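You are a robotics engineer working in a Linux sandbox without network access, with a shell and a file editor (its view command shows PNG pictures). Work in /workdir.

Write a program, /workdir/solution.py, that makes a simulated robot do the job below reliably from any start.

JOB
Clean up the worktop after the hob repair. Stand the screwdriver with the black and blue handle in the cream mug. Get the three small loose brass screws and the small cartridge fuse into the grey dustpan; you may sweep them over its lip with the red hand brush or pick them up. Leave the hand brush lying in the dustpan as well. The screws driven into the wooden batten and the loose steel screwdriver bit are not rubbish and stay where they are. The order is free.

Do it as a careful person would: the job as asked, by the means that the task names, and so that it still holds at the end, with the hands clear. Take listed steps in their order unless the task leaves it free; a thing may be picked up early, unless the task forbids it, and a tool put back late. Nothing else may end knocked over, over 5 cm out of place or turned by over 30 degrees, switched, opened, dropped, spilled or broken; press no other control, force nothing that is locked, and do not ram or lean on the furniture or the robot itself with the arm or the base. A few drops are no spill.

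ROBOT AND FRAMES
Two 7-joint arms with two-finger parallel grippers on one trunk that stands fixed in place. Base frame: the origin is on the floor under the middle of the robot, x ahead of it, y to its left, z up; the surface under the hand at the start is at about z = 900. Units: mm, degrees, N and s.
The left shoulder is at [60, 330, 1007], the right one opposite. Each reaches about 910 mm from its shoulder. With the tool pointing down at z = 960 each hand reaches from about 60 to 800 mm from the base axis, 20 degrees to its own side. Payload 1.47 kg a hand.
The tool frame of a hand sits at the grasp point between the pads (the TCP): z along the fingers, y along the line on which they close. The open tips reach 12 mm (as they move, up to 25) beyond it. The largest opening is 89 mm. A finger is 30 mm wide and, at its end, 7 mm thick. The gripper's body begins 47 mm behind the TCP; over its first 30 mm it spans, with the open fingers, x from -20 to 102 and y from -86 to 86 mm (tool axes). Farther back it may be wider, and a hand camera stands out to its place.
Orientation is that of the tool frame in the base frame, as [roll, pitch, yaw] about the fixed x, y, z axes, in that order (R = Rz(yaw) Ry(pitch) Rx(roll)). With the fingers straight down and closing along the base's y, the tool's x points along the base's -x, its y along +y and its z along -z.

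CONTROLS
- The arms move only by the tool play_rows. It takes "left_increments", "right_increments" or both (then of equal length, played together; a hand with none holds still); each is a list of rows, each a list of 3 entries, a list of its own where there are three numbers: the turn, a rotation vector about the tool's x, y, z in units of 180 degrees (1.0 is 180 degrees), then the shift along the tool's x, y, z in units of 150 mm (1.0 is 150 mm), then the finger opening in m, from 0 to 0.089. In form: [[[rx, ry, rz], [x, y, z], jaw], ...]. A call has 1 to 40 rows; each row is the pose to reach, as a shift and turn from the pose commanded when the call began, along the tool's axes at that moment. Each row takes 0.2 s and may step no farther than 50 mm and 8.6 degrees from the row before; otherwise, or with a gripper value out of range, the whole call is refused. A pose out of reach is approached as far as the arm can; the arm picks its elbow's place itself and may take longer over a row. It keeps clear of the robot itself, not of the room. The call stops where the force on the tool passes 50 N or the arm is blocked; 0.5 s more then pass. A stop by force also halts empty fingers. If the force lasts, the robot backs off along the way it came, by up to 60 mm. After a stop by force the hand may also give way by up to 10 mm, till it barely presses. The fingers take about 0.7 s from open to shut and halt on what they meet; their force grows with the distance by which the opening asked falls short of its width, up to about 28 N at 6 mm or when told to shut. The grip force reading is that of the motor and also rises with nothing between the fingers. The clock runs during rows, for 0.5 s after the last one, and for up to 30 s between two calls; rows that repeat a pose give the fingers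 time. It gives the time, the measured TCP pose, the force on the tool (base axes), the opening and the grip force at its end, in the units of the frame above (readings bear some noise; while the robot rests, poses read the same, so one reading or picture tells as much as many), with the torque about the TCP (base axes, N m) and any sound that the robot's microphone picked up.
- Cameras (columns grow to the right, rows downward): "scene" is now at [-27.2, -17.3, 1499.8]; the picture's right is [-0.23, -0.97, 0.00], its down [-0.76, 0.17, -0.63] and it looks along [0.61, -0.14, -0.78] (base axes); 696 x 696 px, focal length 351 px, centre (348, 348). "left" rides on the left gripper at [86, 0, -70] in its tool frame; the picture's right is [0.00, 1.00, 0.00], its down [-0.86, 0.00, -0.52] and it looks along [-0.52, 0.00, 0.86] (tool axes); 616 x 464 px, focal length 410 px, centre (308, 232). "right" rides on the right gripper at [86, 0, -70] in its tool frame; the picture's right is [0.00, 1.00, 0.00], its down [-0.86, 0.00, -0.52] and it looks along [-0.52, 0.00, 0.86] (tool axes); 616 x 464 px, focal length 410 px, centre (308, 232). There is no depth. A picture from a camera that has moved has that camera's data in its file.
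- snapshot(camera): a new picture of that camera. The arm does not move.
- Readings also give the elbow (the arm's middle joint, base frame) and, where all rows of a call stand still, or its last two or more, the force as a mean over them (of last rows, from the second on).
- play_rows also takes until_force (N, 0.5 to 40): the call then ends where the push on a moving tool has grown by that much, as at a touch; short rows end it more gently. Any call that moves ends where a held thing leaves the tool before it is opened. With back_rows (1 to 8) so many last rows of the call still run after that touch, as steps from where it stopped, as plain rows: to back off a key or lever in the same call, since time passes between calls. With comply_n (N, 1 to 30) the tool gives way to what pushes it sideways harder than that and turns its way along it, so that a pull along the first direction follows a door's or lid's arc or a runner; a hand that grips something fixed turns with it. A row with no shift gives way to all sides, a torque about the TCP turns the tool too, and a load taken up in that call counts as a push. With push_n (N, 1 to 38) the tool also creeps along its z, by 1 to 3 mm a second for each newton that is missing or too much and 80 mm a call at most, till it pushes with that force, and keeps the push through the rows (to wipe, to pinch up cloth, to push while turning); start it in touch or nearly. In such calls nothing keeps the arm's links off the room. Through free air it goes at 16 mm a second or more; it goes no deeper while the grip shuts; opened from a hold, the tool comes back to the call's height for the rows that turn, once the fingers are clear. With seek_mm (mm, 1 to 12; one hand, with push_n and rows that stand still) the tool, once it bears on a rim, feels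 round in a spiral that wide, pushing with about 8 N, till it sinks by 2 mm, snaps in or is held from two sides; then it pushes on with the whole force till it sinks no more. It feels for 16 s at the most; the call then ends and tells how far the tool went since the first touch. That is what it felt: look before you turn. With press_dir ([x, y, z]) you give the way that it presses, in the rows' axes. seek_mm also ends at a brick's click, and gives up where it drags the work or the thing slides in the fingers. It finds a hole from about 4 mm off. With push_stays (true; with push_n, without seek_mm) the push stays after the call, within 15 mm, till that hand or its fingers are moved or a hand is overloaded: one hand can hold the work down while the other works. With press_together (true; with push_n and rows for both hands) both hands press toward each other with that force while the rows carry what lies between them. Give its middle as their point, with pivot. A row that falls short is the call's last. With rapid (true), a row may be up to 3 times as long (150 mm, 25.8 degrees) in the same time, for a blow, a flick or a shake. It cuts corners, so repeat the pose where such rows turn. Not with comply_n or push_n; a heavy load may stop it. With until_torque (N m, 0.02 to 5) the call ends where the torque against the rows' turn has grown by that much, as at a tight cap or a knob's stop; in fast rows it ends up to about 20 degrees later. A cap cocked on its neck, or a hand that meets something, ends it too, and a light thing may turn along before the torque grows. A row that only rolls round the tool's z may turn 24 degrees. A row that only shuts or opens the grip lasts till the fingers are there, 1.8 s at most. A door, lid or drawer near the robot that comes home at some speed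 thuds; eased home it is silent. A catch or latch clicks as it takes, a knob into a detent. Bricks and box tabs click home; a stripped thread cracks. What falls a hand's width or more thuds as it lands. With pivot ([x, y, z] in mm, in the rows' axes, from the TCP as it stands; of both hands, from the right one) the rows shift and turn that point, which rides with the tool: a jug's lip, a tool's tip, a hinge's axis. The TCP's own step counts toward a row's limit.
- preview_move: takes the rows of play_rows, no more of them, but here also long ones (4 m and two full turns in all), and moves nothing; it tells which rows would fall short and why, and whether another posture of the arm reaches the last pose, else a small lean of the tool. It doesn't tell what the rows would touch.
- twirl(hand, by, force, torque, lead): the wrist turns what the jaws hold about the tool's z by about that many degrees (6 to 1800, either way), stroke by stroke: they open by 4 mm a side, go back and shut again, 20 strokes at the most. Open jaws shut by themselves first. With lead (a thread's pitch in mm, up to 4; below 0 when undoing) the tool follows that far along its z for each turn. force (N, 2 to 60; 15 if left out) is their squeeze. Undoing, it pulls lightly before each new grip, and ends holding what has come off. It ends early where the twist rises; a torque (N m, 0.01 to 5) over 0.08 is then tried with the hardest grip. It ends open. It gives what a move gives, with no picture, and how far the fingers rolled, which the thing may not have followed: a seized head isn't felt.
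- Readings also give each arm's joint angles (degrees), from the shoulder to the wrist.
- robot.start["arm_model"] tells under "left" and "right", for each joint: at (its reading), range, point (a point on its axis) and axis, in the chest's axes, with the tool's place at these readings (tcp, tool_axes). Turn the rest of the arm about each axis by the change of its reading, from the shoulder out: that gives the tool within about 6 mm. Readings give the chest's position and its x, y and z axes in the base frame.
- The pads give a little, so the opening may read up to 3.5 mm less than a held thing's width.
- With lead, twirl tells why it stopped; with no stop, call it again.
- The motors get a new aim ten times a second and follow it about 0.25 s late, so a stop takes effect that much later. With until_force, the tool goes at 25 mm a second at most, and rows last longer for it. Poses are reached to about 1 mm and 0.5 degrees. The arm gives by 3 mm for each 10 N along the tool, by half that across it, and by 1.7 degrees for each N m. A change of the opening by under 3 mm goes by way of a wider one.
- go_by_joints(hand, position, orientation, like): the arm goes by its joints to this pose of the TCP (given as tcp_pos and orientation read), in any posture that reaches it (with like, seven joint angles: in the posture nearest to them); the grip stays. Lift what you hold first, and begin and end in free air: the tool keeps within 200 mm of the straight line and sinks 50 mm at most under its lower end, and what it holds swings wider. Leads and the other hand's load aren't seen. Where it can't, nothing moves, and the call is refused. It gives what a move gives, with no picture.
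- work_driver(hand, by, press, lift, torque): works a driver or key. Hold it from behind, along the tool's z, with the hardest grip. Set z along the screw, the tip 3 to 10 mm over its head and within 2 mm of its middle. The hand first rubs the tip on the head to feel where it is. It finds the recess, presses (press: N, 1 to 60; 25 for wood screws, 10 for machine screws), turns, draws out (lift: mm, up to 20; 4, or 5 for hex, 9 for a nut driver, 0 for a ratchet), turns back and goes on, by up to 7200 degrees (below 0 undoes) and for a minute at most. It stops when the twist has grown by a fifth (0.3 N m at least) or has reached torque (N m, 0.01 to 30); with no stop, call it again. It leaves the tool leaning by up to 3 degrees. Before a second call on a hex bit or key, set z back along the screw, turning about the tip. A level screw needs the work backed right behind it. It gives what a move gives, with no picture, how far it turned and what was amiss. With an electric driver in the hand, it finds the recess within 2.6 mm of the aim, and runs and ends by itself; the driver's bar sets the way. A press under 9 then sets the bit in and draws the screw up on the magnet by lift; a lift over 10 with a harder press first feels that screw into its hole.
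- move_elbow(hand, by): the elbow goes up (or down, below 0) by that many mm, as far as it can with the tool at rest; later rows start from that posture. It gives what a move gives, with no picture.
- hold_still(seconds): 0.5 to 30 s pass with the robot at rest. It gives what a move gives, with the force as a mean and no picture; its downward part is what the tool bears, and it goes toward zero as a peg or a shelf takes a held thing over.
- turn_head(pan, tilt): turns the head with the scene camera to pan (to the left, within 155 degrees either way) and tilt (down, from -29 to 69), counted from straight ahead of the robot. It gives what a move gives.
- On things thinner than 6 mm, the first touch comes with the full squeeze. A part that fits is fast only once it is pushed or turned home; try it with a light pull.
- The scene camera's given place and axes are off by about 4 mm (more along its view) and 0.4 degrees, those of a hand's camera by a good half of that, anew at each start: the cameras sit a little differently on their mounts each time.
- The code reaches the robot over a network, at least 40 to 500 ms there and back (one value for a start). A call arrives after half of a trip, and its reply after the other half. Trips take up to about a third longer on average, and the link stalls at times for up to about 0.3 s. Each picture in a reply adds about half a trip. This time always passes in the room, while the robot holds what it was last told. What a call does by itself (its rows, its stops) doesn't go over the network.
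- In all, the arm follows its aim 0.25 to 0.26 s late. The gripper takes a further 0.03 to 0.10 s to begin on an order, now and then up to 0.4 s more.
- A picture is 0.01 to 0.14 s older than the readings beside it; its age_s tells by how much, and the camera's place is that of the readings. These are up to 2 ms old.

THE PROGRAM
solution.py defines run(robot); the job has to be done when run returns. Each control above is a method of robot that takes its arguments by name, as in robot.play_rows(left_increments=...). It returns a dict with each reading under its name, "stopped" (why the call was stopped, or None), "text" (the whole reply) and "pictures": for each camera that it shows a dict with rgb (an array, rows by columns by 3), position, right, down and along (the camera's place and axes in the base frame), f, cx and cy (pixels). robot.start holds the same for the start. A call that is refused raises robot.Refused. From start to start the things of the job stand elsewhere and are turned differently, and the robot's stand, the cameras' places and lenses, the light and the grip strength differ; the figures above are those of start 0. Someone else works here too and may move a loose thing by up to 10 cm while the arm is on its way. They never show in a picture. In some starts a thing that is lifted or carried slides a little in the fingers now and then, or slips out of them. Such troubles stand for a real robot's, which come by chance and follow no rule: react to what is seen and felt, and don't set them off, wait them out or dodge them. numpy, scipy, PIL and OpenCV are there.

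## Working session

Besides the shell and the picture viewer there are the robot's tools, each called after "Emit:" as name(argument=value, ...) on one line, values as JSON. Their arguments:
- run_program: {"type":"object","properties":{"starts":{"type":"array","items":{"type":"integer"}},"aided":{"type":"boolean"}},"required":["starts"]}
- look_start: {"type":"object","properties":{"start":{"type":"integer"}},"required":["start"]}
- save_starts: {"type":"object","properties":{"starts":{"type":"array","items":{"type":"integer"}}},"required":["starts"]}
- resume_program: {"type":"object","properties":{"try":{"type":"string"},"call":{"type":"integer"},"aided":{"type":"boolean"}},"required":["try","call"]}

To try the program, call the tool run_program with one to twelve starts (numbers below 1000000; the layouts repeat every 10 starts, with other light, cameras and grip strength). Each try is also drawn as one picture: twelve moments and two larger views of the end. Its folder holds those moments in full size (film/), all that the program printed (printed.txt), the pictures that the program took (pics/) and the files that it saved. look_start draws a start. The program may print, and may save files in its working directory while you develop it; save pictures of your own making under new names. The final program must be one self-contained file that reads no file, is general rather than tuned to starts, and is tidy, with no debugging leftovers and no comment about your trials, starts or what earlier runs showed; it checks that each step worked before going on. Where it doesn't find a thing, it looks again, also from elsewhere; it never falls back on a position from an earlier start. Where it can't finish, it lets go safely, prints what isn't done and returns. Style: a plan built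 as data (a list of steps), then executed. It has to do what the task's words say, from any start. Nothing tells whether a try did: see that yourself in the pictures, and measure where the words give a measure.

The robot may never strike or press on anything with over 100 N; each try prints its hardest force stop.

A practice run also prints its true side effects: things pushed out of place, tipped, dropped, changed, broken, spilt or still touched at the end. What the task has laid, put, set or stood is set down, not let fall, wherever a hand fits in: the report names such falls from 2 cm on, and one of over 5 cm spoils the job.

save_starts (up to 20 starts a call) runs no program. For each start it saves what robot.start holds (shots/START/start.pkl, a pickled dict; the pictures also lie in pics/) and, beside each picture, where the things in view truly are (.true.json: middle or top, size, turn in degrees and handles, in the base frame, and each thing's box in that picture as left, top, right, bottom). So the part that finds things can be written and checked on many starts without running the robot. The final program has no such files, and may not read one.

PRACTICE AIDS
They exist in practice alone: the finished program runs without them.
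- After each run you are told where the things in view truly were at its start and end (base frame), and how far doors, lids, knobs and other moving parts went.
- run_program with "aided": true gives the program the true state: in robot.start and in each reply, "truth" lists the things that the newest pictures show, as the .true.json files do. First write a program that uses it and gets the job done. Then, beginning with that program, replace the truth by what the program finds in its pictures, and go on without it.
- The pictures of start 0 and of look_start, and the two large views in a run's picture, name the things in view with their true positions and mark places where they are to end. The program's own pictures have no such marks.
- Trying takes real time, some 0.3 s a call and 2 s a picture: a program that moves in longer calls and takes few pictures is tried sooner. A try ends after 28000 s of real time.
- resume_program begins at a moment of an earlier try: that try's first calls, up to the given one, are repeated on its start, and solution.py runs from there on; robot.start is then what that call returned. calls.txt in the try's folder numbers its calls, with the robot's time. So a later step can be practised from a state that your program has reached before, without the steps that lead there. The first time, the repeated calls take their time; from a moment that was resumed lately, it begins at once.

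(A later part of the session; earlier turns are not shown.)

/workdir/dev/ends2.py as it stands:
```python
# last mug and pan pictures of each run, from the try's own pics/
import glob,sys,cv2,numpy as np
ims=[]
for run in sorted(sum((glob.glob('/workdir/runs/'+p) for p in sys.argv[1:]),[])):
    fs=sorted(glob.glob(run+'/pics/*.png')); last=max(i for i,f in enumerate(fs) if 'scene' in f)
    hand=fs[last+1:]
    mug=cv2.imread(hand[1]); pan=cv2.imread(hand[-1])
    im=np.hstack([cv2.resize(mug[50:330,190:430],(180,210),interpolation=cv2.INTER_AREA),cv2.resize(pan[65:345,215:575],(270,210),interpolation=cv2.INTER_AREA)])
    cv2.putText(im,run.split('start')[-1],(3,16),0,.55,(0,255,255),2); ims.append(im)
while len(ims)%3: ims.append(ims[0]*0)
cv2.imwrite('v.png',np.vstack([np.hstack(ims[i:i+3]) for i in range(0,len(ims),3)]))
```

View /workdir/dev/v.png

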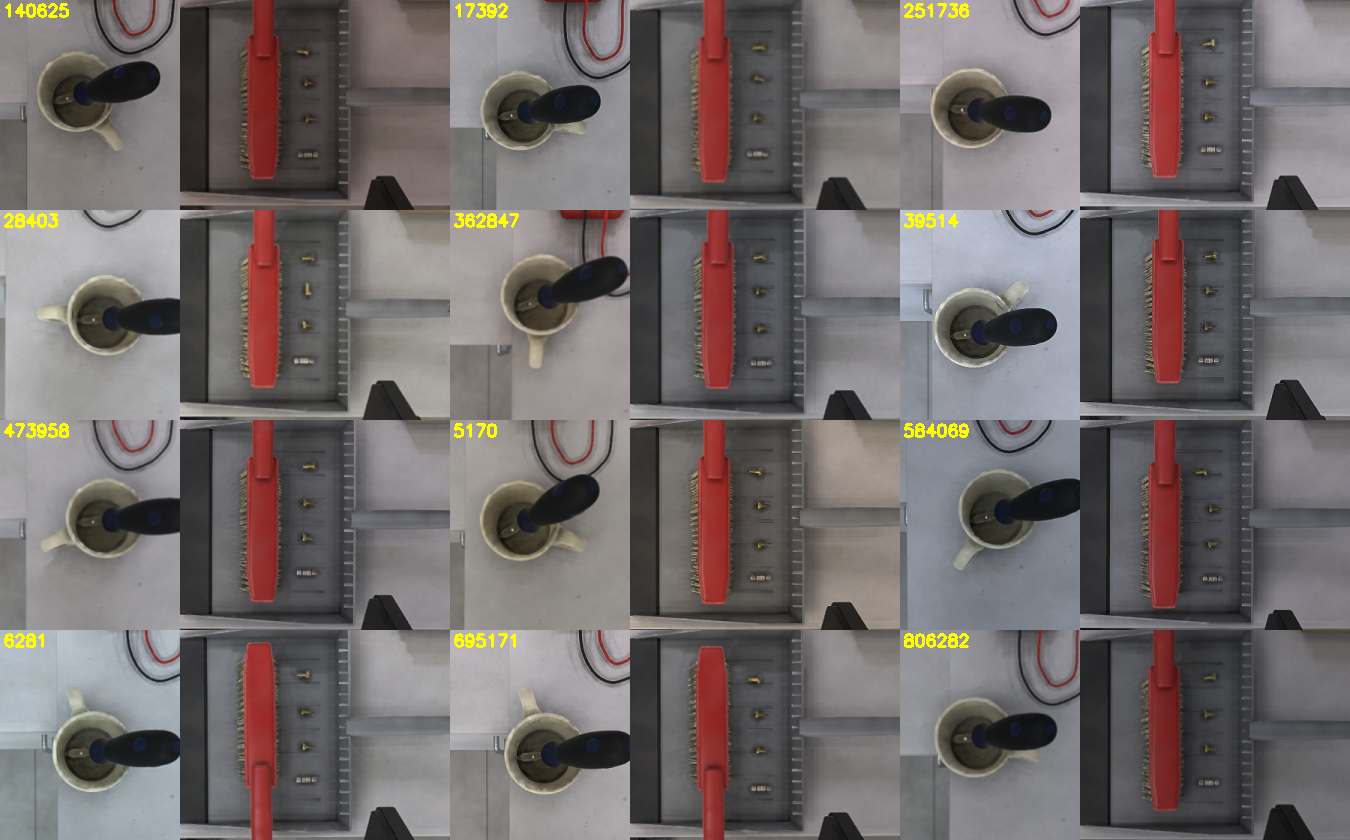

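View /workdir/runs/018_start806282/film.png

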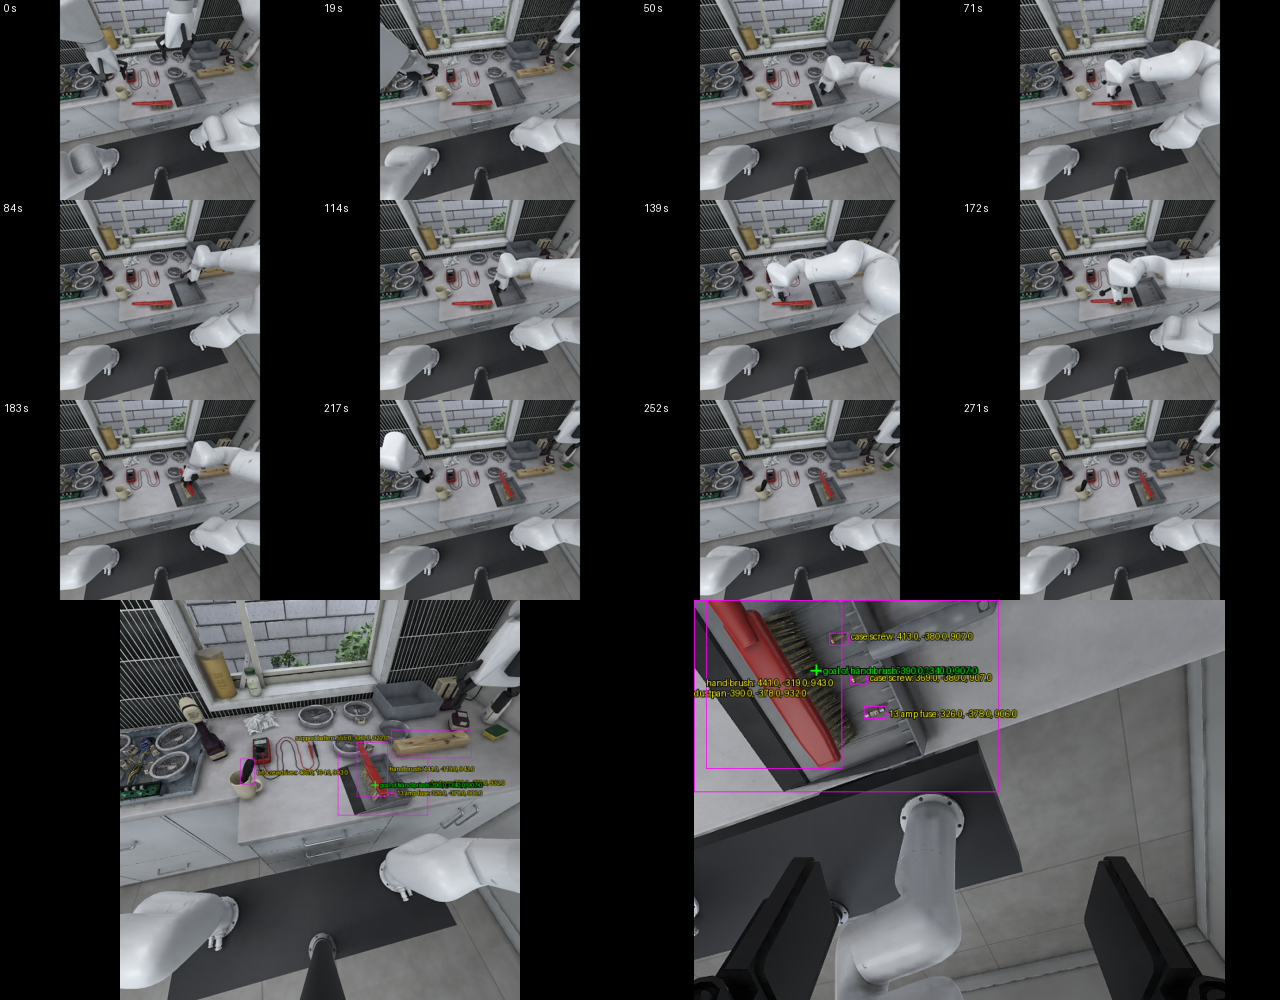

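Emit:
run_program(starts=[917393,828404,739515,650626,561737,472848,383959,294060,105172,96283,8395,747])

```text
start 917393: the program ran to its end; ended at 339 s after 191 calls; force stops 0; side effects: none; picture: runs/019_start917393/film.png
truly, at the start (base frame, mm): bit screwdriver middle [672.0, 353.0, 914.0], turned 108.0 degrees; case screw middle [494.0, -56.0, 904.0], turned -50.0 degrees; dustpan middle [490.0, -378.0, 932.0], turned 90.0 degrees; case screw middle [555.0, -10.0, 904.0], turned -90.0 degrees; case screw middle [475.0, 30.0, 904.0], turned -90.0 degrees; 13 amp fuse middle [557.0, -90.0, 903.0], turned -90.0 degrees; hand brush middle [390.0, 91.0, 939.0], turned -90.0 degrees
truly, at the end (base frame, mm): bit screwdriver middle [488.0, 74.0, 992.0], turned 172.0 degrees; dustpan middle [491.0, -378.0, 932.0], turned 90.0 degrees; 13 amp fuse middle [421.0, -381.0, 906.0], turned -179.0 degrees; hand brush middle [541.0, -319.0, 943.0], turned 180.0 degrees
truly, parts that move: meter dial turns from 0 (shut) to 165 (open) degrees: 0 at the start, 0 to 0 on the way, 0 at the end; top tool drawer slides from 0 (shut) to 420 (open) mm: 0 at the start, 0 to 0 on the way, 0 at the end; second tool drawer slides from 0 (shut) to 420 (open) mm: 0 at the start, 0 to 0 on the way, 0 at the end
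Done: 1 of the 4 scraps (three screws, one fuse) in the dustpan
Done: 2 of the 4 scraps (three screws, one fuse) in the dustpan
Done: 3 of the 4 scraps (three screws, one fuse) in the dustpan
Done: 4 of the 4 scraps (three screws, one fuse) in the dustpan
Done: the brush lying in the dustpan
Done: the screwdriver standing in the mug

start 828404: the program ran to its end; ended at 242 s after 182 calls; force stops 0; side effects: none; picture: runs/019_start828404/film.png
truly, at the start (base frame, mm): bit screwdriver middle [622.0, 303.0, 914.0], turned 108.0 degrees; mug top [437.0, 111.0, 907.0], turned -49.0 degrees; case screw middle [444.0, -107.0, 904.0], turned -50.0 degrees; dustpan middle [440.0, -428.0, 932.0], turned 90.0 degrees; case screw middle [505.0, -60.0, 904.0], turned -90.0 degrees; case screw middle [425.0, -20.0, 904.0], turned -90.0 degrees; 13 amp fuse middle [507.0, -140.0, 903.0], turned -90.0 degrees; hand brush middle [340.0, 41.0, 939.0], turned -90.0 degrees; mug middle [449.0, 97.0, 947.0], turned -49.0 degrees; black lead plug middle [673.0, 82.0, 943.0], turned -90.0 degrees; red lead plug middle [673.0, 58.0, 943.0], turned -90.0 degrees; black test lead middle [657.0, -48.0, 905.0]; meter dial middle [728.0, 70.0, 939.0], turned to 0.0 degrees (shut 0.0, open 165.0)
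truly, at the end (base frame, mm): bit screwdriver middle [440.0, 93.0, 992.0], turned 173.0 degrees; dustpan middle [440.0, -428.0, 932.0], turned 90.0 degrees; case screw middle [419.0, -429.0, 907.0], turned -180.0 degrees; 13 amp fuse middle [373.0, -426.0, 906.0], turned -180.0 degrees; hand brush middle [492.0, -367.0, 943.0], turned -180.0 degrees
truly, parts that move: meter dial turns from 0 (shut) to 165 (open) degrees: 0 at the start, 0 to 0 on the way, 0 at the end; top tool drawer slides from 0 (shut) to 420 (open) mm: 0 at the start, 0 to 0 on the way, 0 at the end; second tool drawer slides from 0 (shut) to 420 (open) mm: 0 at the start, 0 to 0 on the way, 0 at the end
Done: 1 of the 4 scraps (three screws, one fuse) in the dustpan
Done: 2 of the 4 scraps (three screws, one fuse) in the dustpan
Done: 3 of the 4 scraps (three screws, one fuse) in the dustpan
Done: 4 of the 4 scraps (three screws, one fuse) in the dustpan
Done: the brush lying in the dustpan
Done: the screwdriver standing in the mug

start 739515: the program ran to its end; ended at 268 s after 188 calls; force stops 0; side effects: none; picture: runs/019_start739515/film.png
truly, at the start (base frame, mm): bit screwdriver middle [672.0, 253.0, 914.0], turned 108.0 degrees; case screw middle [494.0, -157.0, 904.0], turned -50.0 degrees; dustpan middle [490.0, -478.0, 932.0], turned 90.0 degrees; case screw middle [555.0, -110.0, 904.0], turned -90.0 degrees; case screw middle [475.0, -70.0, 904.0], turned -90.0 degrees; 13 amp fuse middle [557.0, -190.0, 903.0], turned -90.0 degrees; hand brush middle [379.0, 18.0, 939.0], turned -82.0 degrees; mug middle [538.0, 39.0, 947.0], turned -141.0 degrees
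truly, at the end (base frame, mm): bit screwdriver middle [554.0, 32.0, 993.0], turned 176.0 degrees; dustpan middle [490.0, -478.0, 932.0], turned 90.0 degrees; hand brush middle [542.0, -420.0, 943.0], turned 180.0 degrees
truly, parts that move: meter dial turns from 0 (shut) to 165 (open) degrees: 0 at the start, 0 to 0 on the way, 0 at the end; top tool drawer slides from 0 (shut) to 420 (open) mm: 0 at the start, 0 to 0 on the way, 0 at the end; second tool drawer slides from 0 (shut) to 420 (open) mm: 0 at the start, 0 to 0 on the way, 0 at the end
Done: 1 of the 4 scraps (three screws, one fuse) in the dustpan
Done: 2 of the 4 scraps (three screws, one fuse) in the dustpan
Done: 3 of the 4 scraps (three screws, one fuse) in the dustpan
Done: 4 of the 4 scraps (three screws, one fuse) in the dustpan
Done: the brush lying in the dustpan
Done: the screwdriver standing in the mug

start 650626: the program ran to its end; ended at 252 s after 186 calls; force stops 0; side effects: none; picture: runs/019_start650626/film.png
truly, at the start (base frame, mm): bit screwdriver middle [622.0, 253.0, 914.0], turned 108.0 degrees; mug top [461.0, 78.0, 907.0], turned -102.0 degrees; case screw middle [444.0, -157.0, 904.0], turned -50.0 degrees; dustpan middle [440.0, -478.0, 932.0], turned 90.0 degrees; case screw middle [505.0, -110.0, 904.0], turned -90.0 degrees; case screw middle [425.0, -70.0, 904.0], turned -90.0 degrees; 13 amp fuse middle [507.0, -190.0, 903.0], turned -90.0 degrees; hand brush middle [344.0, -30.0, 939.0], turned -80.0 degrees; mug middle [457.0, 60.0, 947.0], turned -102.0 degrees; black lead plug middle [673.0, 32.0, 943.0], turned -90.0 degrees; red lead plug middle [673.0, 8.0, 943.0], turned -90.0 degrees
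truly, at the end (base frame, mm): bit screwdriver middle [466.0, 60.0, 993.0], turned 168.0 degrees; dustpan middle [440.0, -478.0, 932.0], turned 90.0 degrees; 13 amp fuse middle [375.0, -476.0, 906.0], turned -180.0 degrees; hand brush middle [492.0, -416.0, 943.0], turned -180.0 degrees
truly, parts that move: meter dial turns from 0 (shut) to 165 (open) degrees: 0 at the start, 0 to 0 on the way, 0 at the end; top tool drawer slides from 0 (shut) to 420 (open) mm: 0 at the start, 0 to 0 on the way, 0 at the end; second tool drawer slides from 0 (shut) to 420 (open) mm: 0 at the start, 0 to 0 on the way, 0 at the end; slim cupboard door turns from 0 (shut) to 100 (open) degrees: 0 at the start, 0 to 0 on the way, 0 at the end
Done: 1 of the 4 scraps (three screws, one fuse) in the dustpan
Done: 2 of the 4 scraps (three screws, one fuse) in the dustpan
Done: 3 of the 4 scraps (three screws, one fuse) in the dustpan
Done: 4 of the 4 scraps (three screws, one fuse) in the dustpan
Done: the brush lying in the dustpan
Done: the screwdriver standing in the mug

start 561737: the program ran to its end; ended at 305 s after 184 calls; force stops 0; side effects: none; picture: runs/019_start561737/film.png
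truly, at the start (base frame, mm): bit screwdriver middle [622.0, 303.0, 914.0], turned 108.0 degrees; mug top [550.0, 133.0, 907.0], turned 176.0 degrees; case screw middle [444.0, -107.0, 904.0], turned -50.0 degrees; dustpan middle [440.0, -428.0, 932.0], turned 90.0 degrees; case screw middle [505.0, -60.0, 904.0], turned -90.0 degrees; case screw middle [425.0, -20.0, 904.0], turned -90.0 degrees; 13 amp fuse middle [507.0, -140.0, 903.0], turned -90.0 degrees; hand brush middle [334.0, -36.0, 939.0], turned -95.0 degrees; front right outer spade middle [713.0, 565.0, 937.0], turned 80.0 degrees; large heating element middle [713.0, 748.0, 933.0], turned -53.0 degrees; front right black wire middle [735.0, 592.0, 930.0]; front right inner spade middle [737.0, 559.0, 936.0], turned 80.0 degrees; front right black wire middle [748.0, 588.0, 933.0]; front left black wire middle [762.0, 626.0, 926.0]; small heating element middle [705.0, 465.0, 934.0], turned 80.0 degrees; front left inner spade middle [771.0, 647.0, 932.0], turned -53.0 degrees
truly, at the end (base frame, mm): bit screwdriver middle [553.0, 115.0, 993.0], turned 168.0 degrees; mug top [550.0, 133.0, 907.0], turned 176.0 degrees; dustpan middle [441.0, -428.0, 932.0], turned 90.0 degrees; case screw middle [416.0, -431.0, 907.0], turned -174.0 degrees; 13 amp fuse middle [369.0, -431.0, 906.0], turned -180.0 degrees; hand brush middle [486.0, -369.0, 943.0], turned 180.0 degrees
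truly, parts that move: meter dial turns from 0 (shut) to 165 (open) degrees: 0 at the start, 0 to 0 on the way, 0 at the end; top tool drawer slides from 0 (shut) to 420 (open) mm: 0 at the start, 0 to 0 on the way, 0 at the end; second tool drawer slides from 0 (shut) to 420 (open) mm: 0 at the start, 0 to 0 on the way, 0 at the end
Done: 1 of the 4 scraps (three screws, one fuse) in the dustpan
Done: 2 of the 4 scraps (three screws, one fuse) in the dustpan
Done: 3 of the 4 scraps (three screws, one fuse) in the dustpan
Done: 4 of the 4 scraps (three screws, one fuse) in the dustpan
Done: the brush lying in the dustpan
Done: the screwdriver standing in the mug

start 472848: the program ran to its end; ended at 320 s after 182 calls; force stops 0; side effects: none; picture: runs/019_start472848/film.png
truly, at the start (base frame, mm): bit screwdriver middle [622.0, 303.0, 914.0], turned 108.0 degrees; case screw middle [444.0, -107.0, 904.0], turned -50.0 degrees; dustpan middle [440.0, -428.0, 932.0], turned 90.0 degrees; case screw middle [505.0, -60.0, 904.0], turned -90.0 degrees; case screw middle [425.0, -20.0, 904.0], turned -90.0 degrees; 13 amp fuse middle [507.0, -140.0, 903.0], turned -90.0 degrees; hand brush middle [373.0, -2.0, 939.0], turned -92.0 degrees; mug middle [483.0, 87.0, 947.0], turned 112.0 degrees; black lead plug middle [673.0, 82.0, 943.0], turned -90.0 degrees; red lead plug middle [673.0, 58.0, 943.0], turned -90.0 degrees
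truly, at the end (base frame, mm): bit screwdriver middle [489.0, 51.0, 993.0], turned 177.0 degrees; dustpan middle [440.0, -428.0, 932.0], turned 90.0 degrees; case screw middle [417.0, -430.0, 907.0], turned -177.0 degrees; 13 amp fuse middle [371.0, -430.0, 906.0], turned -180.0 degrees; hand brush middle [490.0, -367.0, 943.0], turned 180.0 degrees
truly, parts that move: meter dial turns from 0 (shut) to 165 (open) degrees: 0 at the start, 0 to 0 on the way, 0 at the end; top tool drawer slides from 0 (shut) to 420 (open) mm: 0 at the start, 0 to 0 on the way, 0 at the end; second tool drawer slides from 0 (shut) to 420 (open) mm: 0 at the start, 0 to 0 on the way, 0 at the end
Done: 1 of the 4 scraps (three screws, one fuse) in the dustpan
Done: 2 of the 4 scraps (three screws, one fuse) in the dustpan
Done: 3 of the 4 scraps (three screws, one fuse) in the dustpan
Done: 4 of the 4 scraps (three screws, one fuse) in the dustpan
Done: the brush lying in the dustpan
Done: the screwdriver standing in the mug

start 383959: the program ran to its end; ended at 337 s after 188 calls; force stops 0; side effects: none; picture: runs/019_start383959/film.png
truly, at the start (base frame, mm): bit screwdriver middle [672.0, 353.0, 914.0], turned 108.0 degrees; case screw middle [494.0, -56.0, 904.0], turned -50.0 degrees; dustpan middle [490.0, -378.0, 932.0], turned 90.0 degrees; case screw middle [555.0, -10.0, 904.0], turned -90.0 degrees; case screw middle [475.0, 30.0, 904.0], turned -90.0 degrees; 13 amp fuse middle [557.0, -90.0, 903.0], turned -90.0 degrees; hand brush middle [397.0, 2.0, 939.0], turned -92.0 degrees; mug middle [513.0, 115.0, 947.0], turned 143.0 degrees; red lead plug middle [723.0, 108.0, 943.0], turned -90.0 degrees; black lead plug middle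 [723.0, 132.0, 943.0], turned -90.0 degrees
truly, at the end (base frame, mm): bit screwdriver middle [524.0, 85.0, 993.0], turned 162.0 degrees; dustpan middle [490.0, -378.0, 932.0], turned 90.0 degrees; 13 amp fuse middle [430.0, -383.0, 906.0], turned 0.0 degrees; hand brush middle [545.0, -321.0, 943.0], turned -180.0 degrees
truly, parts that move: meter dial turns from 0 (shut) to 165 (open) degrees: 0 at the start, 0 to 0 on the way, 0 at the end; top tool drawer slides from 0 (shut) to 420 (open) mm: 0 at the start, 0 to 0 on the way, 0 at the end; second tool drawer slides from 0 (shut) to 420 (open) mm: 0 at the start, 0 to 0 on the way, 0 at the end
Done: 1 of the 4 scraps (three screws, one fuse) in the dustpan
Done: 2 of the 4 scraps (three screws, one fuse) in the dustpan
Done: 3 of the 4 scraps (three screws, one fuse) in the dustpan
Done: 4 of the 4 scraps (three screws, one fuse) in the dustpan
Done: the brush lying in the dustpan
Done: the screwdriver standing in the mug

start 294060: the program ran to its end; ended at 261 s after 186 calls; force stops 0; side effects: none; picture: runs/019_start294060/film.png
truly, at the start (base frame, mm): bit screwdriver middle [622.0, 303.0, 914.0], turned 108.0 degrees; case screw middle [444.0, -107.0, 904.0], turned -50.0 degrees; dustpan middle [440.0, -428.0, 932.0], turned 90.0 degrees; case screw middle [505.0, -60.0, 904.0], turned -90.0 degrees; case screw middle [425.0, -20.0, 904.0], turned -90.0 degrees; 13 amp fuse middle [507.0, -140.0, 903.0], turned -90.0 degrees; hand brush middle [340.0, 41.0, 939.0], turned -90.0 degrees; mug middle [497.0, 76.0, 947.0], turned -109.0 degrees; black lead plug middle [673.0, 82.0, 943.0], turned -90.0 degrees; red lead plug middle [673.0, 58.0, 943.0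], turned -90.0 degrees; black test lead middle [657.0, -48.0, 905.0]; meter dial middle [728.0, 70.0, 939.0], turned to 0.0 degrees (shut 0.0, open 165.0)
truly, at the end (base frame, mm): bit screwdriver middle [507.0, 75.0, 993.0], turned 157.0 degrees; dustpan middle [441.0, -428.0, 932.0], turned 90.0 degrees; case screw middle [415.0, -431.0, 907.0], turned 176.0 degrees; 13 amp fuse middle [372.0, -429.0, 906.0], turned -180.0 degrees; hand brush middle [484.0, -365.0, 943.0], turned 180.0 degrees
truly, parts that move: meter dial turns from 0 (shut) to 165 (open) degrees: 0 at the start, 0 to 0 on the way, 0 at the end; top tool drawer slides from 0 (shut) to 420 (open) mm: 0 at the start, 0 to 0 on the way, 0 at the end; second tool drawer slides from 0 (shut) to 420 (open) mm: 0 at the start, 0 to 0 on the way, 0 at the end
Done: 1 of the 4 scraps (three screws, one fuse) in the dustpan
Done: 2 of the 4 scraps (three screws, one fuse) in the dustpan
Done: 3 of the 4 scraps (three screws, one fuse) in the dustpan
Done: 4 of the 4 scraps (three screws, one fuse) in the dustpan
Done: the brush lying in the dustpan
Done: the screwdriver standing in the mug

start 105172: the program ran to its end; ended at 298 s after 187 calls; force stops 0; side effects: none; picture: runs/019_start105172/film.png
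truly, at the start (base frame, mm): bit screwdriver middle [572.0, 353.0, 914.0], turned 108.0 degrees; mug top [464.0, 183.0, 907.0], turned -104.0 degrees; case screw middle [394.0, -57.0, 904.0], turned -50.0 degrees; dustpan middle [390.0, -378.0, 932.0], turned 90.0 degrees; case screw middle [455.0, -10.0, 904.0], turned -90.0 degrees; case screw middle [375.0, 30.0, 904.0], turned -90.0 degrees; 13 amp fuse middle [457.0, -90.0, 903.0], turned -90.0 degrees; hand brush middle [311.0, -29.0, 939.0], turned -98.0 degrees; mug middle [460.0, 166.0, 947.0], turned -104.0 degrees; black lead plug middle [623.0, 132.0, 943.0], turned -90.0 degrees; red lead plug middle [623.0, 108.0, 943.0], turned -90.0 degrees; meter dial middle [678.0, 120.0, 939.0], turned to 0.0 degrees (shut 0.0, open 165.0); black test lead middle [607.0, 2.0, 905.0]; red test lead middle [642.0, 2.0, 905.0]; multimeter middle [690.0, 120.0, 919.0], turned -90.0 degrees; impact driver middle [740.0, 334.0, 1039.0], turned -67.0 degrees
truly, at the end (base frame, mm): bit screwdriver middle [468.0, 165.0, 992.0], turned 177.0 degrees; dustpan middle [390.0, -378.0, 932.0], turned 90.0 degrees; case screw middle [365.0, -384.0, 907.0], turned -175.0 degrees; case screw middle [406.0, -384.0, 907.0], turned 175.0 degrees; 13 amp fuse middle [321.0, -382.0, 906.0], turned -179.0 degrees; hand brush middle [438.0, -321.0, 943.0], turned 180.0 degrees; support batten middle [555.0, -680.0, 922.0], turned -90.0 degrees
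truly, parts that move: meter dial turns from 0 (shut) to 165 (open) degrees: 0 at the start, 0 to 0 on the way, 0 at the end; top tool drawer slides from 0 (shut) to 420 (open) mm: 0 at the start, 0 to 0 on the way, 0 at the end; second tool drawer slides from 0 (shut) to 420 (open) mm: 0 at the start, 0 to 0 on the way, 0 at the end
Done: 1 of the 4 scraps (three screws, one fuse) in the dustpan
Done: 2 of the 4 scraps (three screws, one fuse) in the dustpan
Done: 3 of the 4 scraps (three screws, one fuse) in the dustpan
Done: 4 of the 4 scraps (three screws, one fuse) in the dustpan
Done: the brush lying in the dustpan
Done: the screwdriver standing in the mug

start 96283: the program ran to its end; ended at 318 s after 190 calls; force stops 0; side effects: none; picture: runs/019_start96283/film.png
truly, at the start (base frame, mm): bit screwdriver middle [672.0, 353.0, 914.0], turned 108.0 degrees; case screw middle [494.0, -57.0, 904.0], turned -50.0 degrees; dustpan middle [490.0, -378.0, 932.0], turned 90.0 degrees; case screw middle [555.0, -10.0, 904.0], turned -90.0 degrees; case screw middle [475.0, 30.0, 904.0], turned -90.0 degrees; 13 amp fuse middle [557.0, -90.0, 903.0], turned -90.0 degrees; hand brush middle [390.0, 91.0, 939.0], turned -90.0 degrees; mug middle [490.0, 111.0, 947.0], turned 85.0 degrees
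truly, at the end (base frame, mm): bit screwdriver middle [487.0, 74.0, 992.0], turned 178.0 degrees; dustpan middle [490.0, -378.0, 932.0], turned 90.0 degrees; 13 amp fuse middle [421.0, -382.0, 906.0], turned -178.0 degrees; hand brush middle [534.0, -318.0, 943.0], turned -180.0 degrees
truly, parts that move: meter dial turns from 0 (shut) to 165 (open) degrees: 0 at the start, 0 to 0 on the way, 0 at the end; top tool drawer slides from 0 (shut) to 420 (open) mm: 0 at the start, 0 to 0 on the way, 0 at the end; second tool drawer slides from 0 (shut) to 420 (open) mm: 0 at the start, 0 to 0 on the way, 0 at the end
Done: 1 of the 4 scraps (three screws, one fuse) in the dustpan
Done: 2 of the 4 scraps (three screws, one fuse) in the dustpan
Done: 3 of the 4 scraps (three screws, one fuse) in the dustpan
Done: 4 of the 4 scraps (three screws, one fuse) in the dustpan
Done: the brush lying in the dustpan
Done: the screwdriver standing in the mug

start 8395: the program ran to its end; ended at 287 s after 191 calls; force stops 0; side effects: none; picture: runs/019_start8395/film.png
truly, at the start (base frame, mm): bit screwdriver middle [672.0, 253.0, 914.0], turned 108.0 degrees; case screw middle [494.0, -156.0, 904.0], turned -50.0 degrees; dustpan middle [490.0, -478.0, 932.0], turned 90.0 degrees; case screw middle [555.0, -110.0, 904.0], turned -90.0 degrees; case screw middle [475.0, -70.0, 904.0], turned -90.0 degrees; 13 amp fuse middle [557.0, -190.0, 903.0], turned -90.0 degrees; hand brush middle [379.0, 18.0, 939.0], turned -82.0 degrees; mug middle [538.0, 40.0, 947.0], turned -141.0 degrees; front right outer spade middle [763.0, 516.0, 937.0], turned 80.0 degrees; small heating element middle [755.0, 415.0, 934.0], turned 80.0 degrees
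truly, at the end (base frame, mm): bit screwdriver middle [552.0, 32.0, 993.0], turned 154.0 degrees; dustpan middle [490.0, -478.0, 932.0], turned 90.0 degrees; hand brush middle [537.0, -417.0, 943.0], turned 180.0 degrees
truly, parts that move: meter dial turns from 0 (shut) to 165 (open) degrees: 0 at the start, 0 to 0 on the way, 0 at the end; top tool drawer slides from 0 (shut) to 420 (open) mm: 0 at the start, 0 to 0 on the way, 0 at the end; second tool drawer slides from 0 (shut) to 420 (open) mm: 0 at the start, 0 to 0 on the way, 0 at the end; slim cupboard door turns from 0 (shut) to 100 (open) degrees: 0 at the start, 0 to 0 on the way, 0 at the end
Done: 1 of the 4 scraps (three screws, one fuse) in the dustpan
Done: 2 of the 4 scraps (three screws, one fuse) in the dustpan
Done: 3 of the 4 scraps (three screws, one fuse) in the dustpan
Done: 4 of the 4 scraps (three screws, one fuse) in the dustpan
Done: the brush lying in the dustpan
Done: the screwdriver standing in the mug

start 747: the program ran to its end; ended at 248 s after 185 calls; force stops 0; side effects: none; picture: runs/019_start747/film.png
truly, at the start (base frame, mm): bit screwdriver middle [622.0, 303.0, 914.0], turned 108.0 degrees; mug top [550.0, 133.0, 907.0], turned 176.0 degrees; case screw middle [444.0, -106.0, 904.0], turned -50.0 degrees; dustpan middle [440.0, -428.0, 932.0], turned 90.0 degrees; case screw middle [505.0, -60.0, 904.0], turned -90.0 degrees; case screw middle [425.0, -20.0, 904.0], turned -90.0 degrees; 13 amp fuse middle [507.0, -140.0, 903.0], turned -90.0 degrees; hand brush middle [334.0, -36.0, 939.0], turned -95.0 degrees; mug middle [532.0, 134.0, 947.0], turned 176.0 degrees; black lead plug middle [673.0, 82.0, 943.0], turned -90.0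 degrees; red lead plug middle [673.0, 58.0, 943.0], turned -90.0 degrees; black test lead middle [657.0, -48.0, 905.0]; meter dial middle [728.0, 70.0, 939.0], turned to 0.0 degrees (shut 0.0, open 165.0); red test lead middle [692.0, -48.0, 905.0]; multimeter middle [740.0, 70.0, 919.0], turned -90.0 degrees
truly, at the end (base frame, mm): bit screwdriver middle [553.0, 114.0, 993.0], turned 163.0 degrees; mug top [550.0, 133.0, 907.0], turned 176.0 degrees; dustpan middle [440.0, -428.0, 932.0], turned 90.0 degrees; case screw middle [416.0, -429.0, 907.0], turned 175.0 degrees; 13 amp fuse middle [373.0, -427.0, 906.0], turned -179.0 degrees; hand brush middle [487.0, -366.0, 943.0], turned 180.0 degrees
truly, parts that move: meter dial turns from 0 (shut) to 165 (open) degrees: 0 at the start, 0 to 0 on the way, 0 at the end; top tool drawer slides from 0 (shut) to 420 (open) mm: 0 at the start, 0 to 0 on the way, 0 at the end; second tool drawer slides from 0 (shut) to 420 (open) mm: 0 at the start, 0 to 0 on the way, 0 at the end
Done: 1 of the 4 scraps (three screws, one fuse) in the dustpan
Done: 2 of the 4 scraps (three screws, one fuse) in the dustpan
Done: 3 of the 4 scraps (three screws, one fuse) in the dustpan
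Done: 4 of the 4 scraps (three screws, one fuse) in the dustpan
Done: the brush lying in the dustpan
Done: the screwdriver standing in the mug
```

```bash
cd /workdir/dev; python3 ends2.py '019_*'; md5sum ../solution.py ../runs/018_start5170/solution.py ../runs/019_start747/solution.py; grep -l "Setback\|NOT done" ../runs/01[89]_*/printed.txt | wc -l
```

```text
ab3e1d2f8b256f374c09af7cb0806eb5  ../solution.py
ab3e1d2f8b256f374c09af7cb0806eb5  ../runs/018_start5170/solution.py
ab3e1d2f8b256f374c09af7cb0806eb5  ../runs/019_start747/solution.py
0
```

View /workdir/dev/v.png

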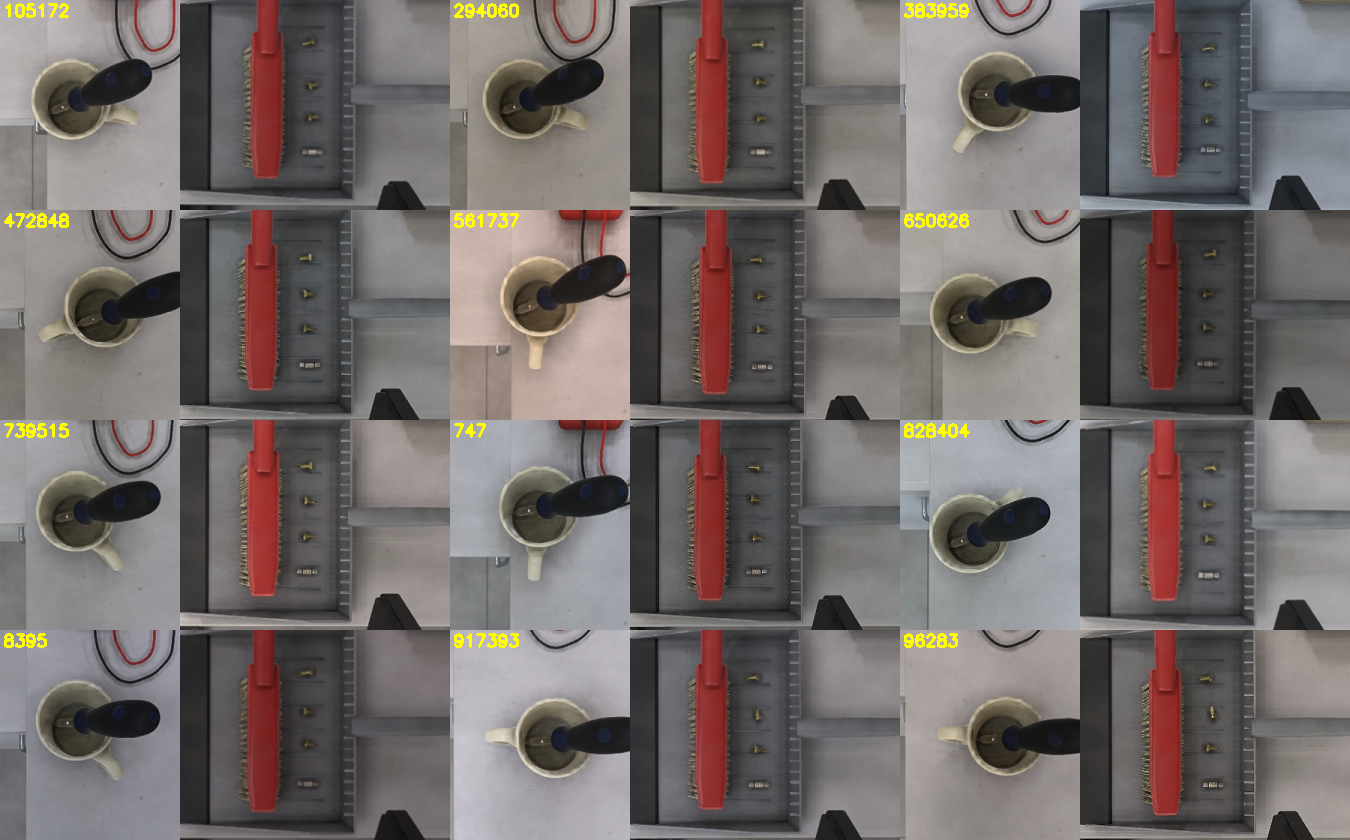

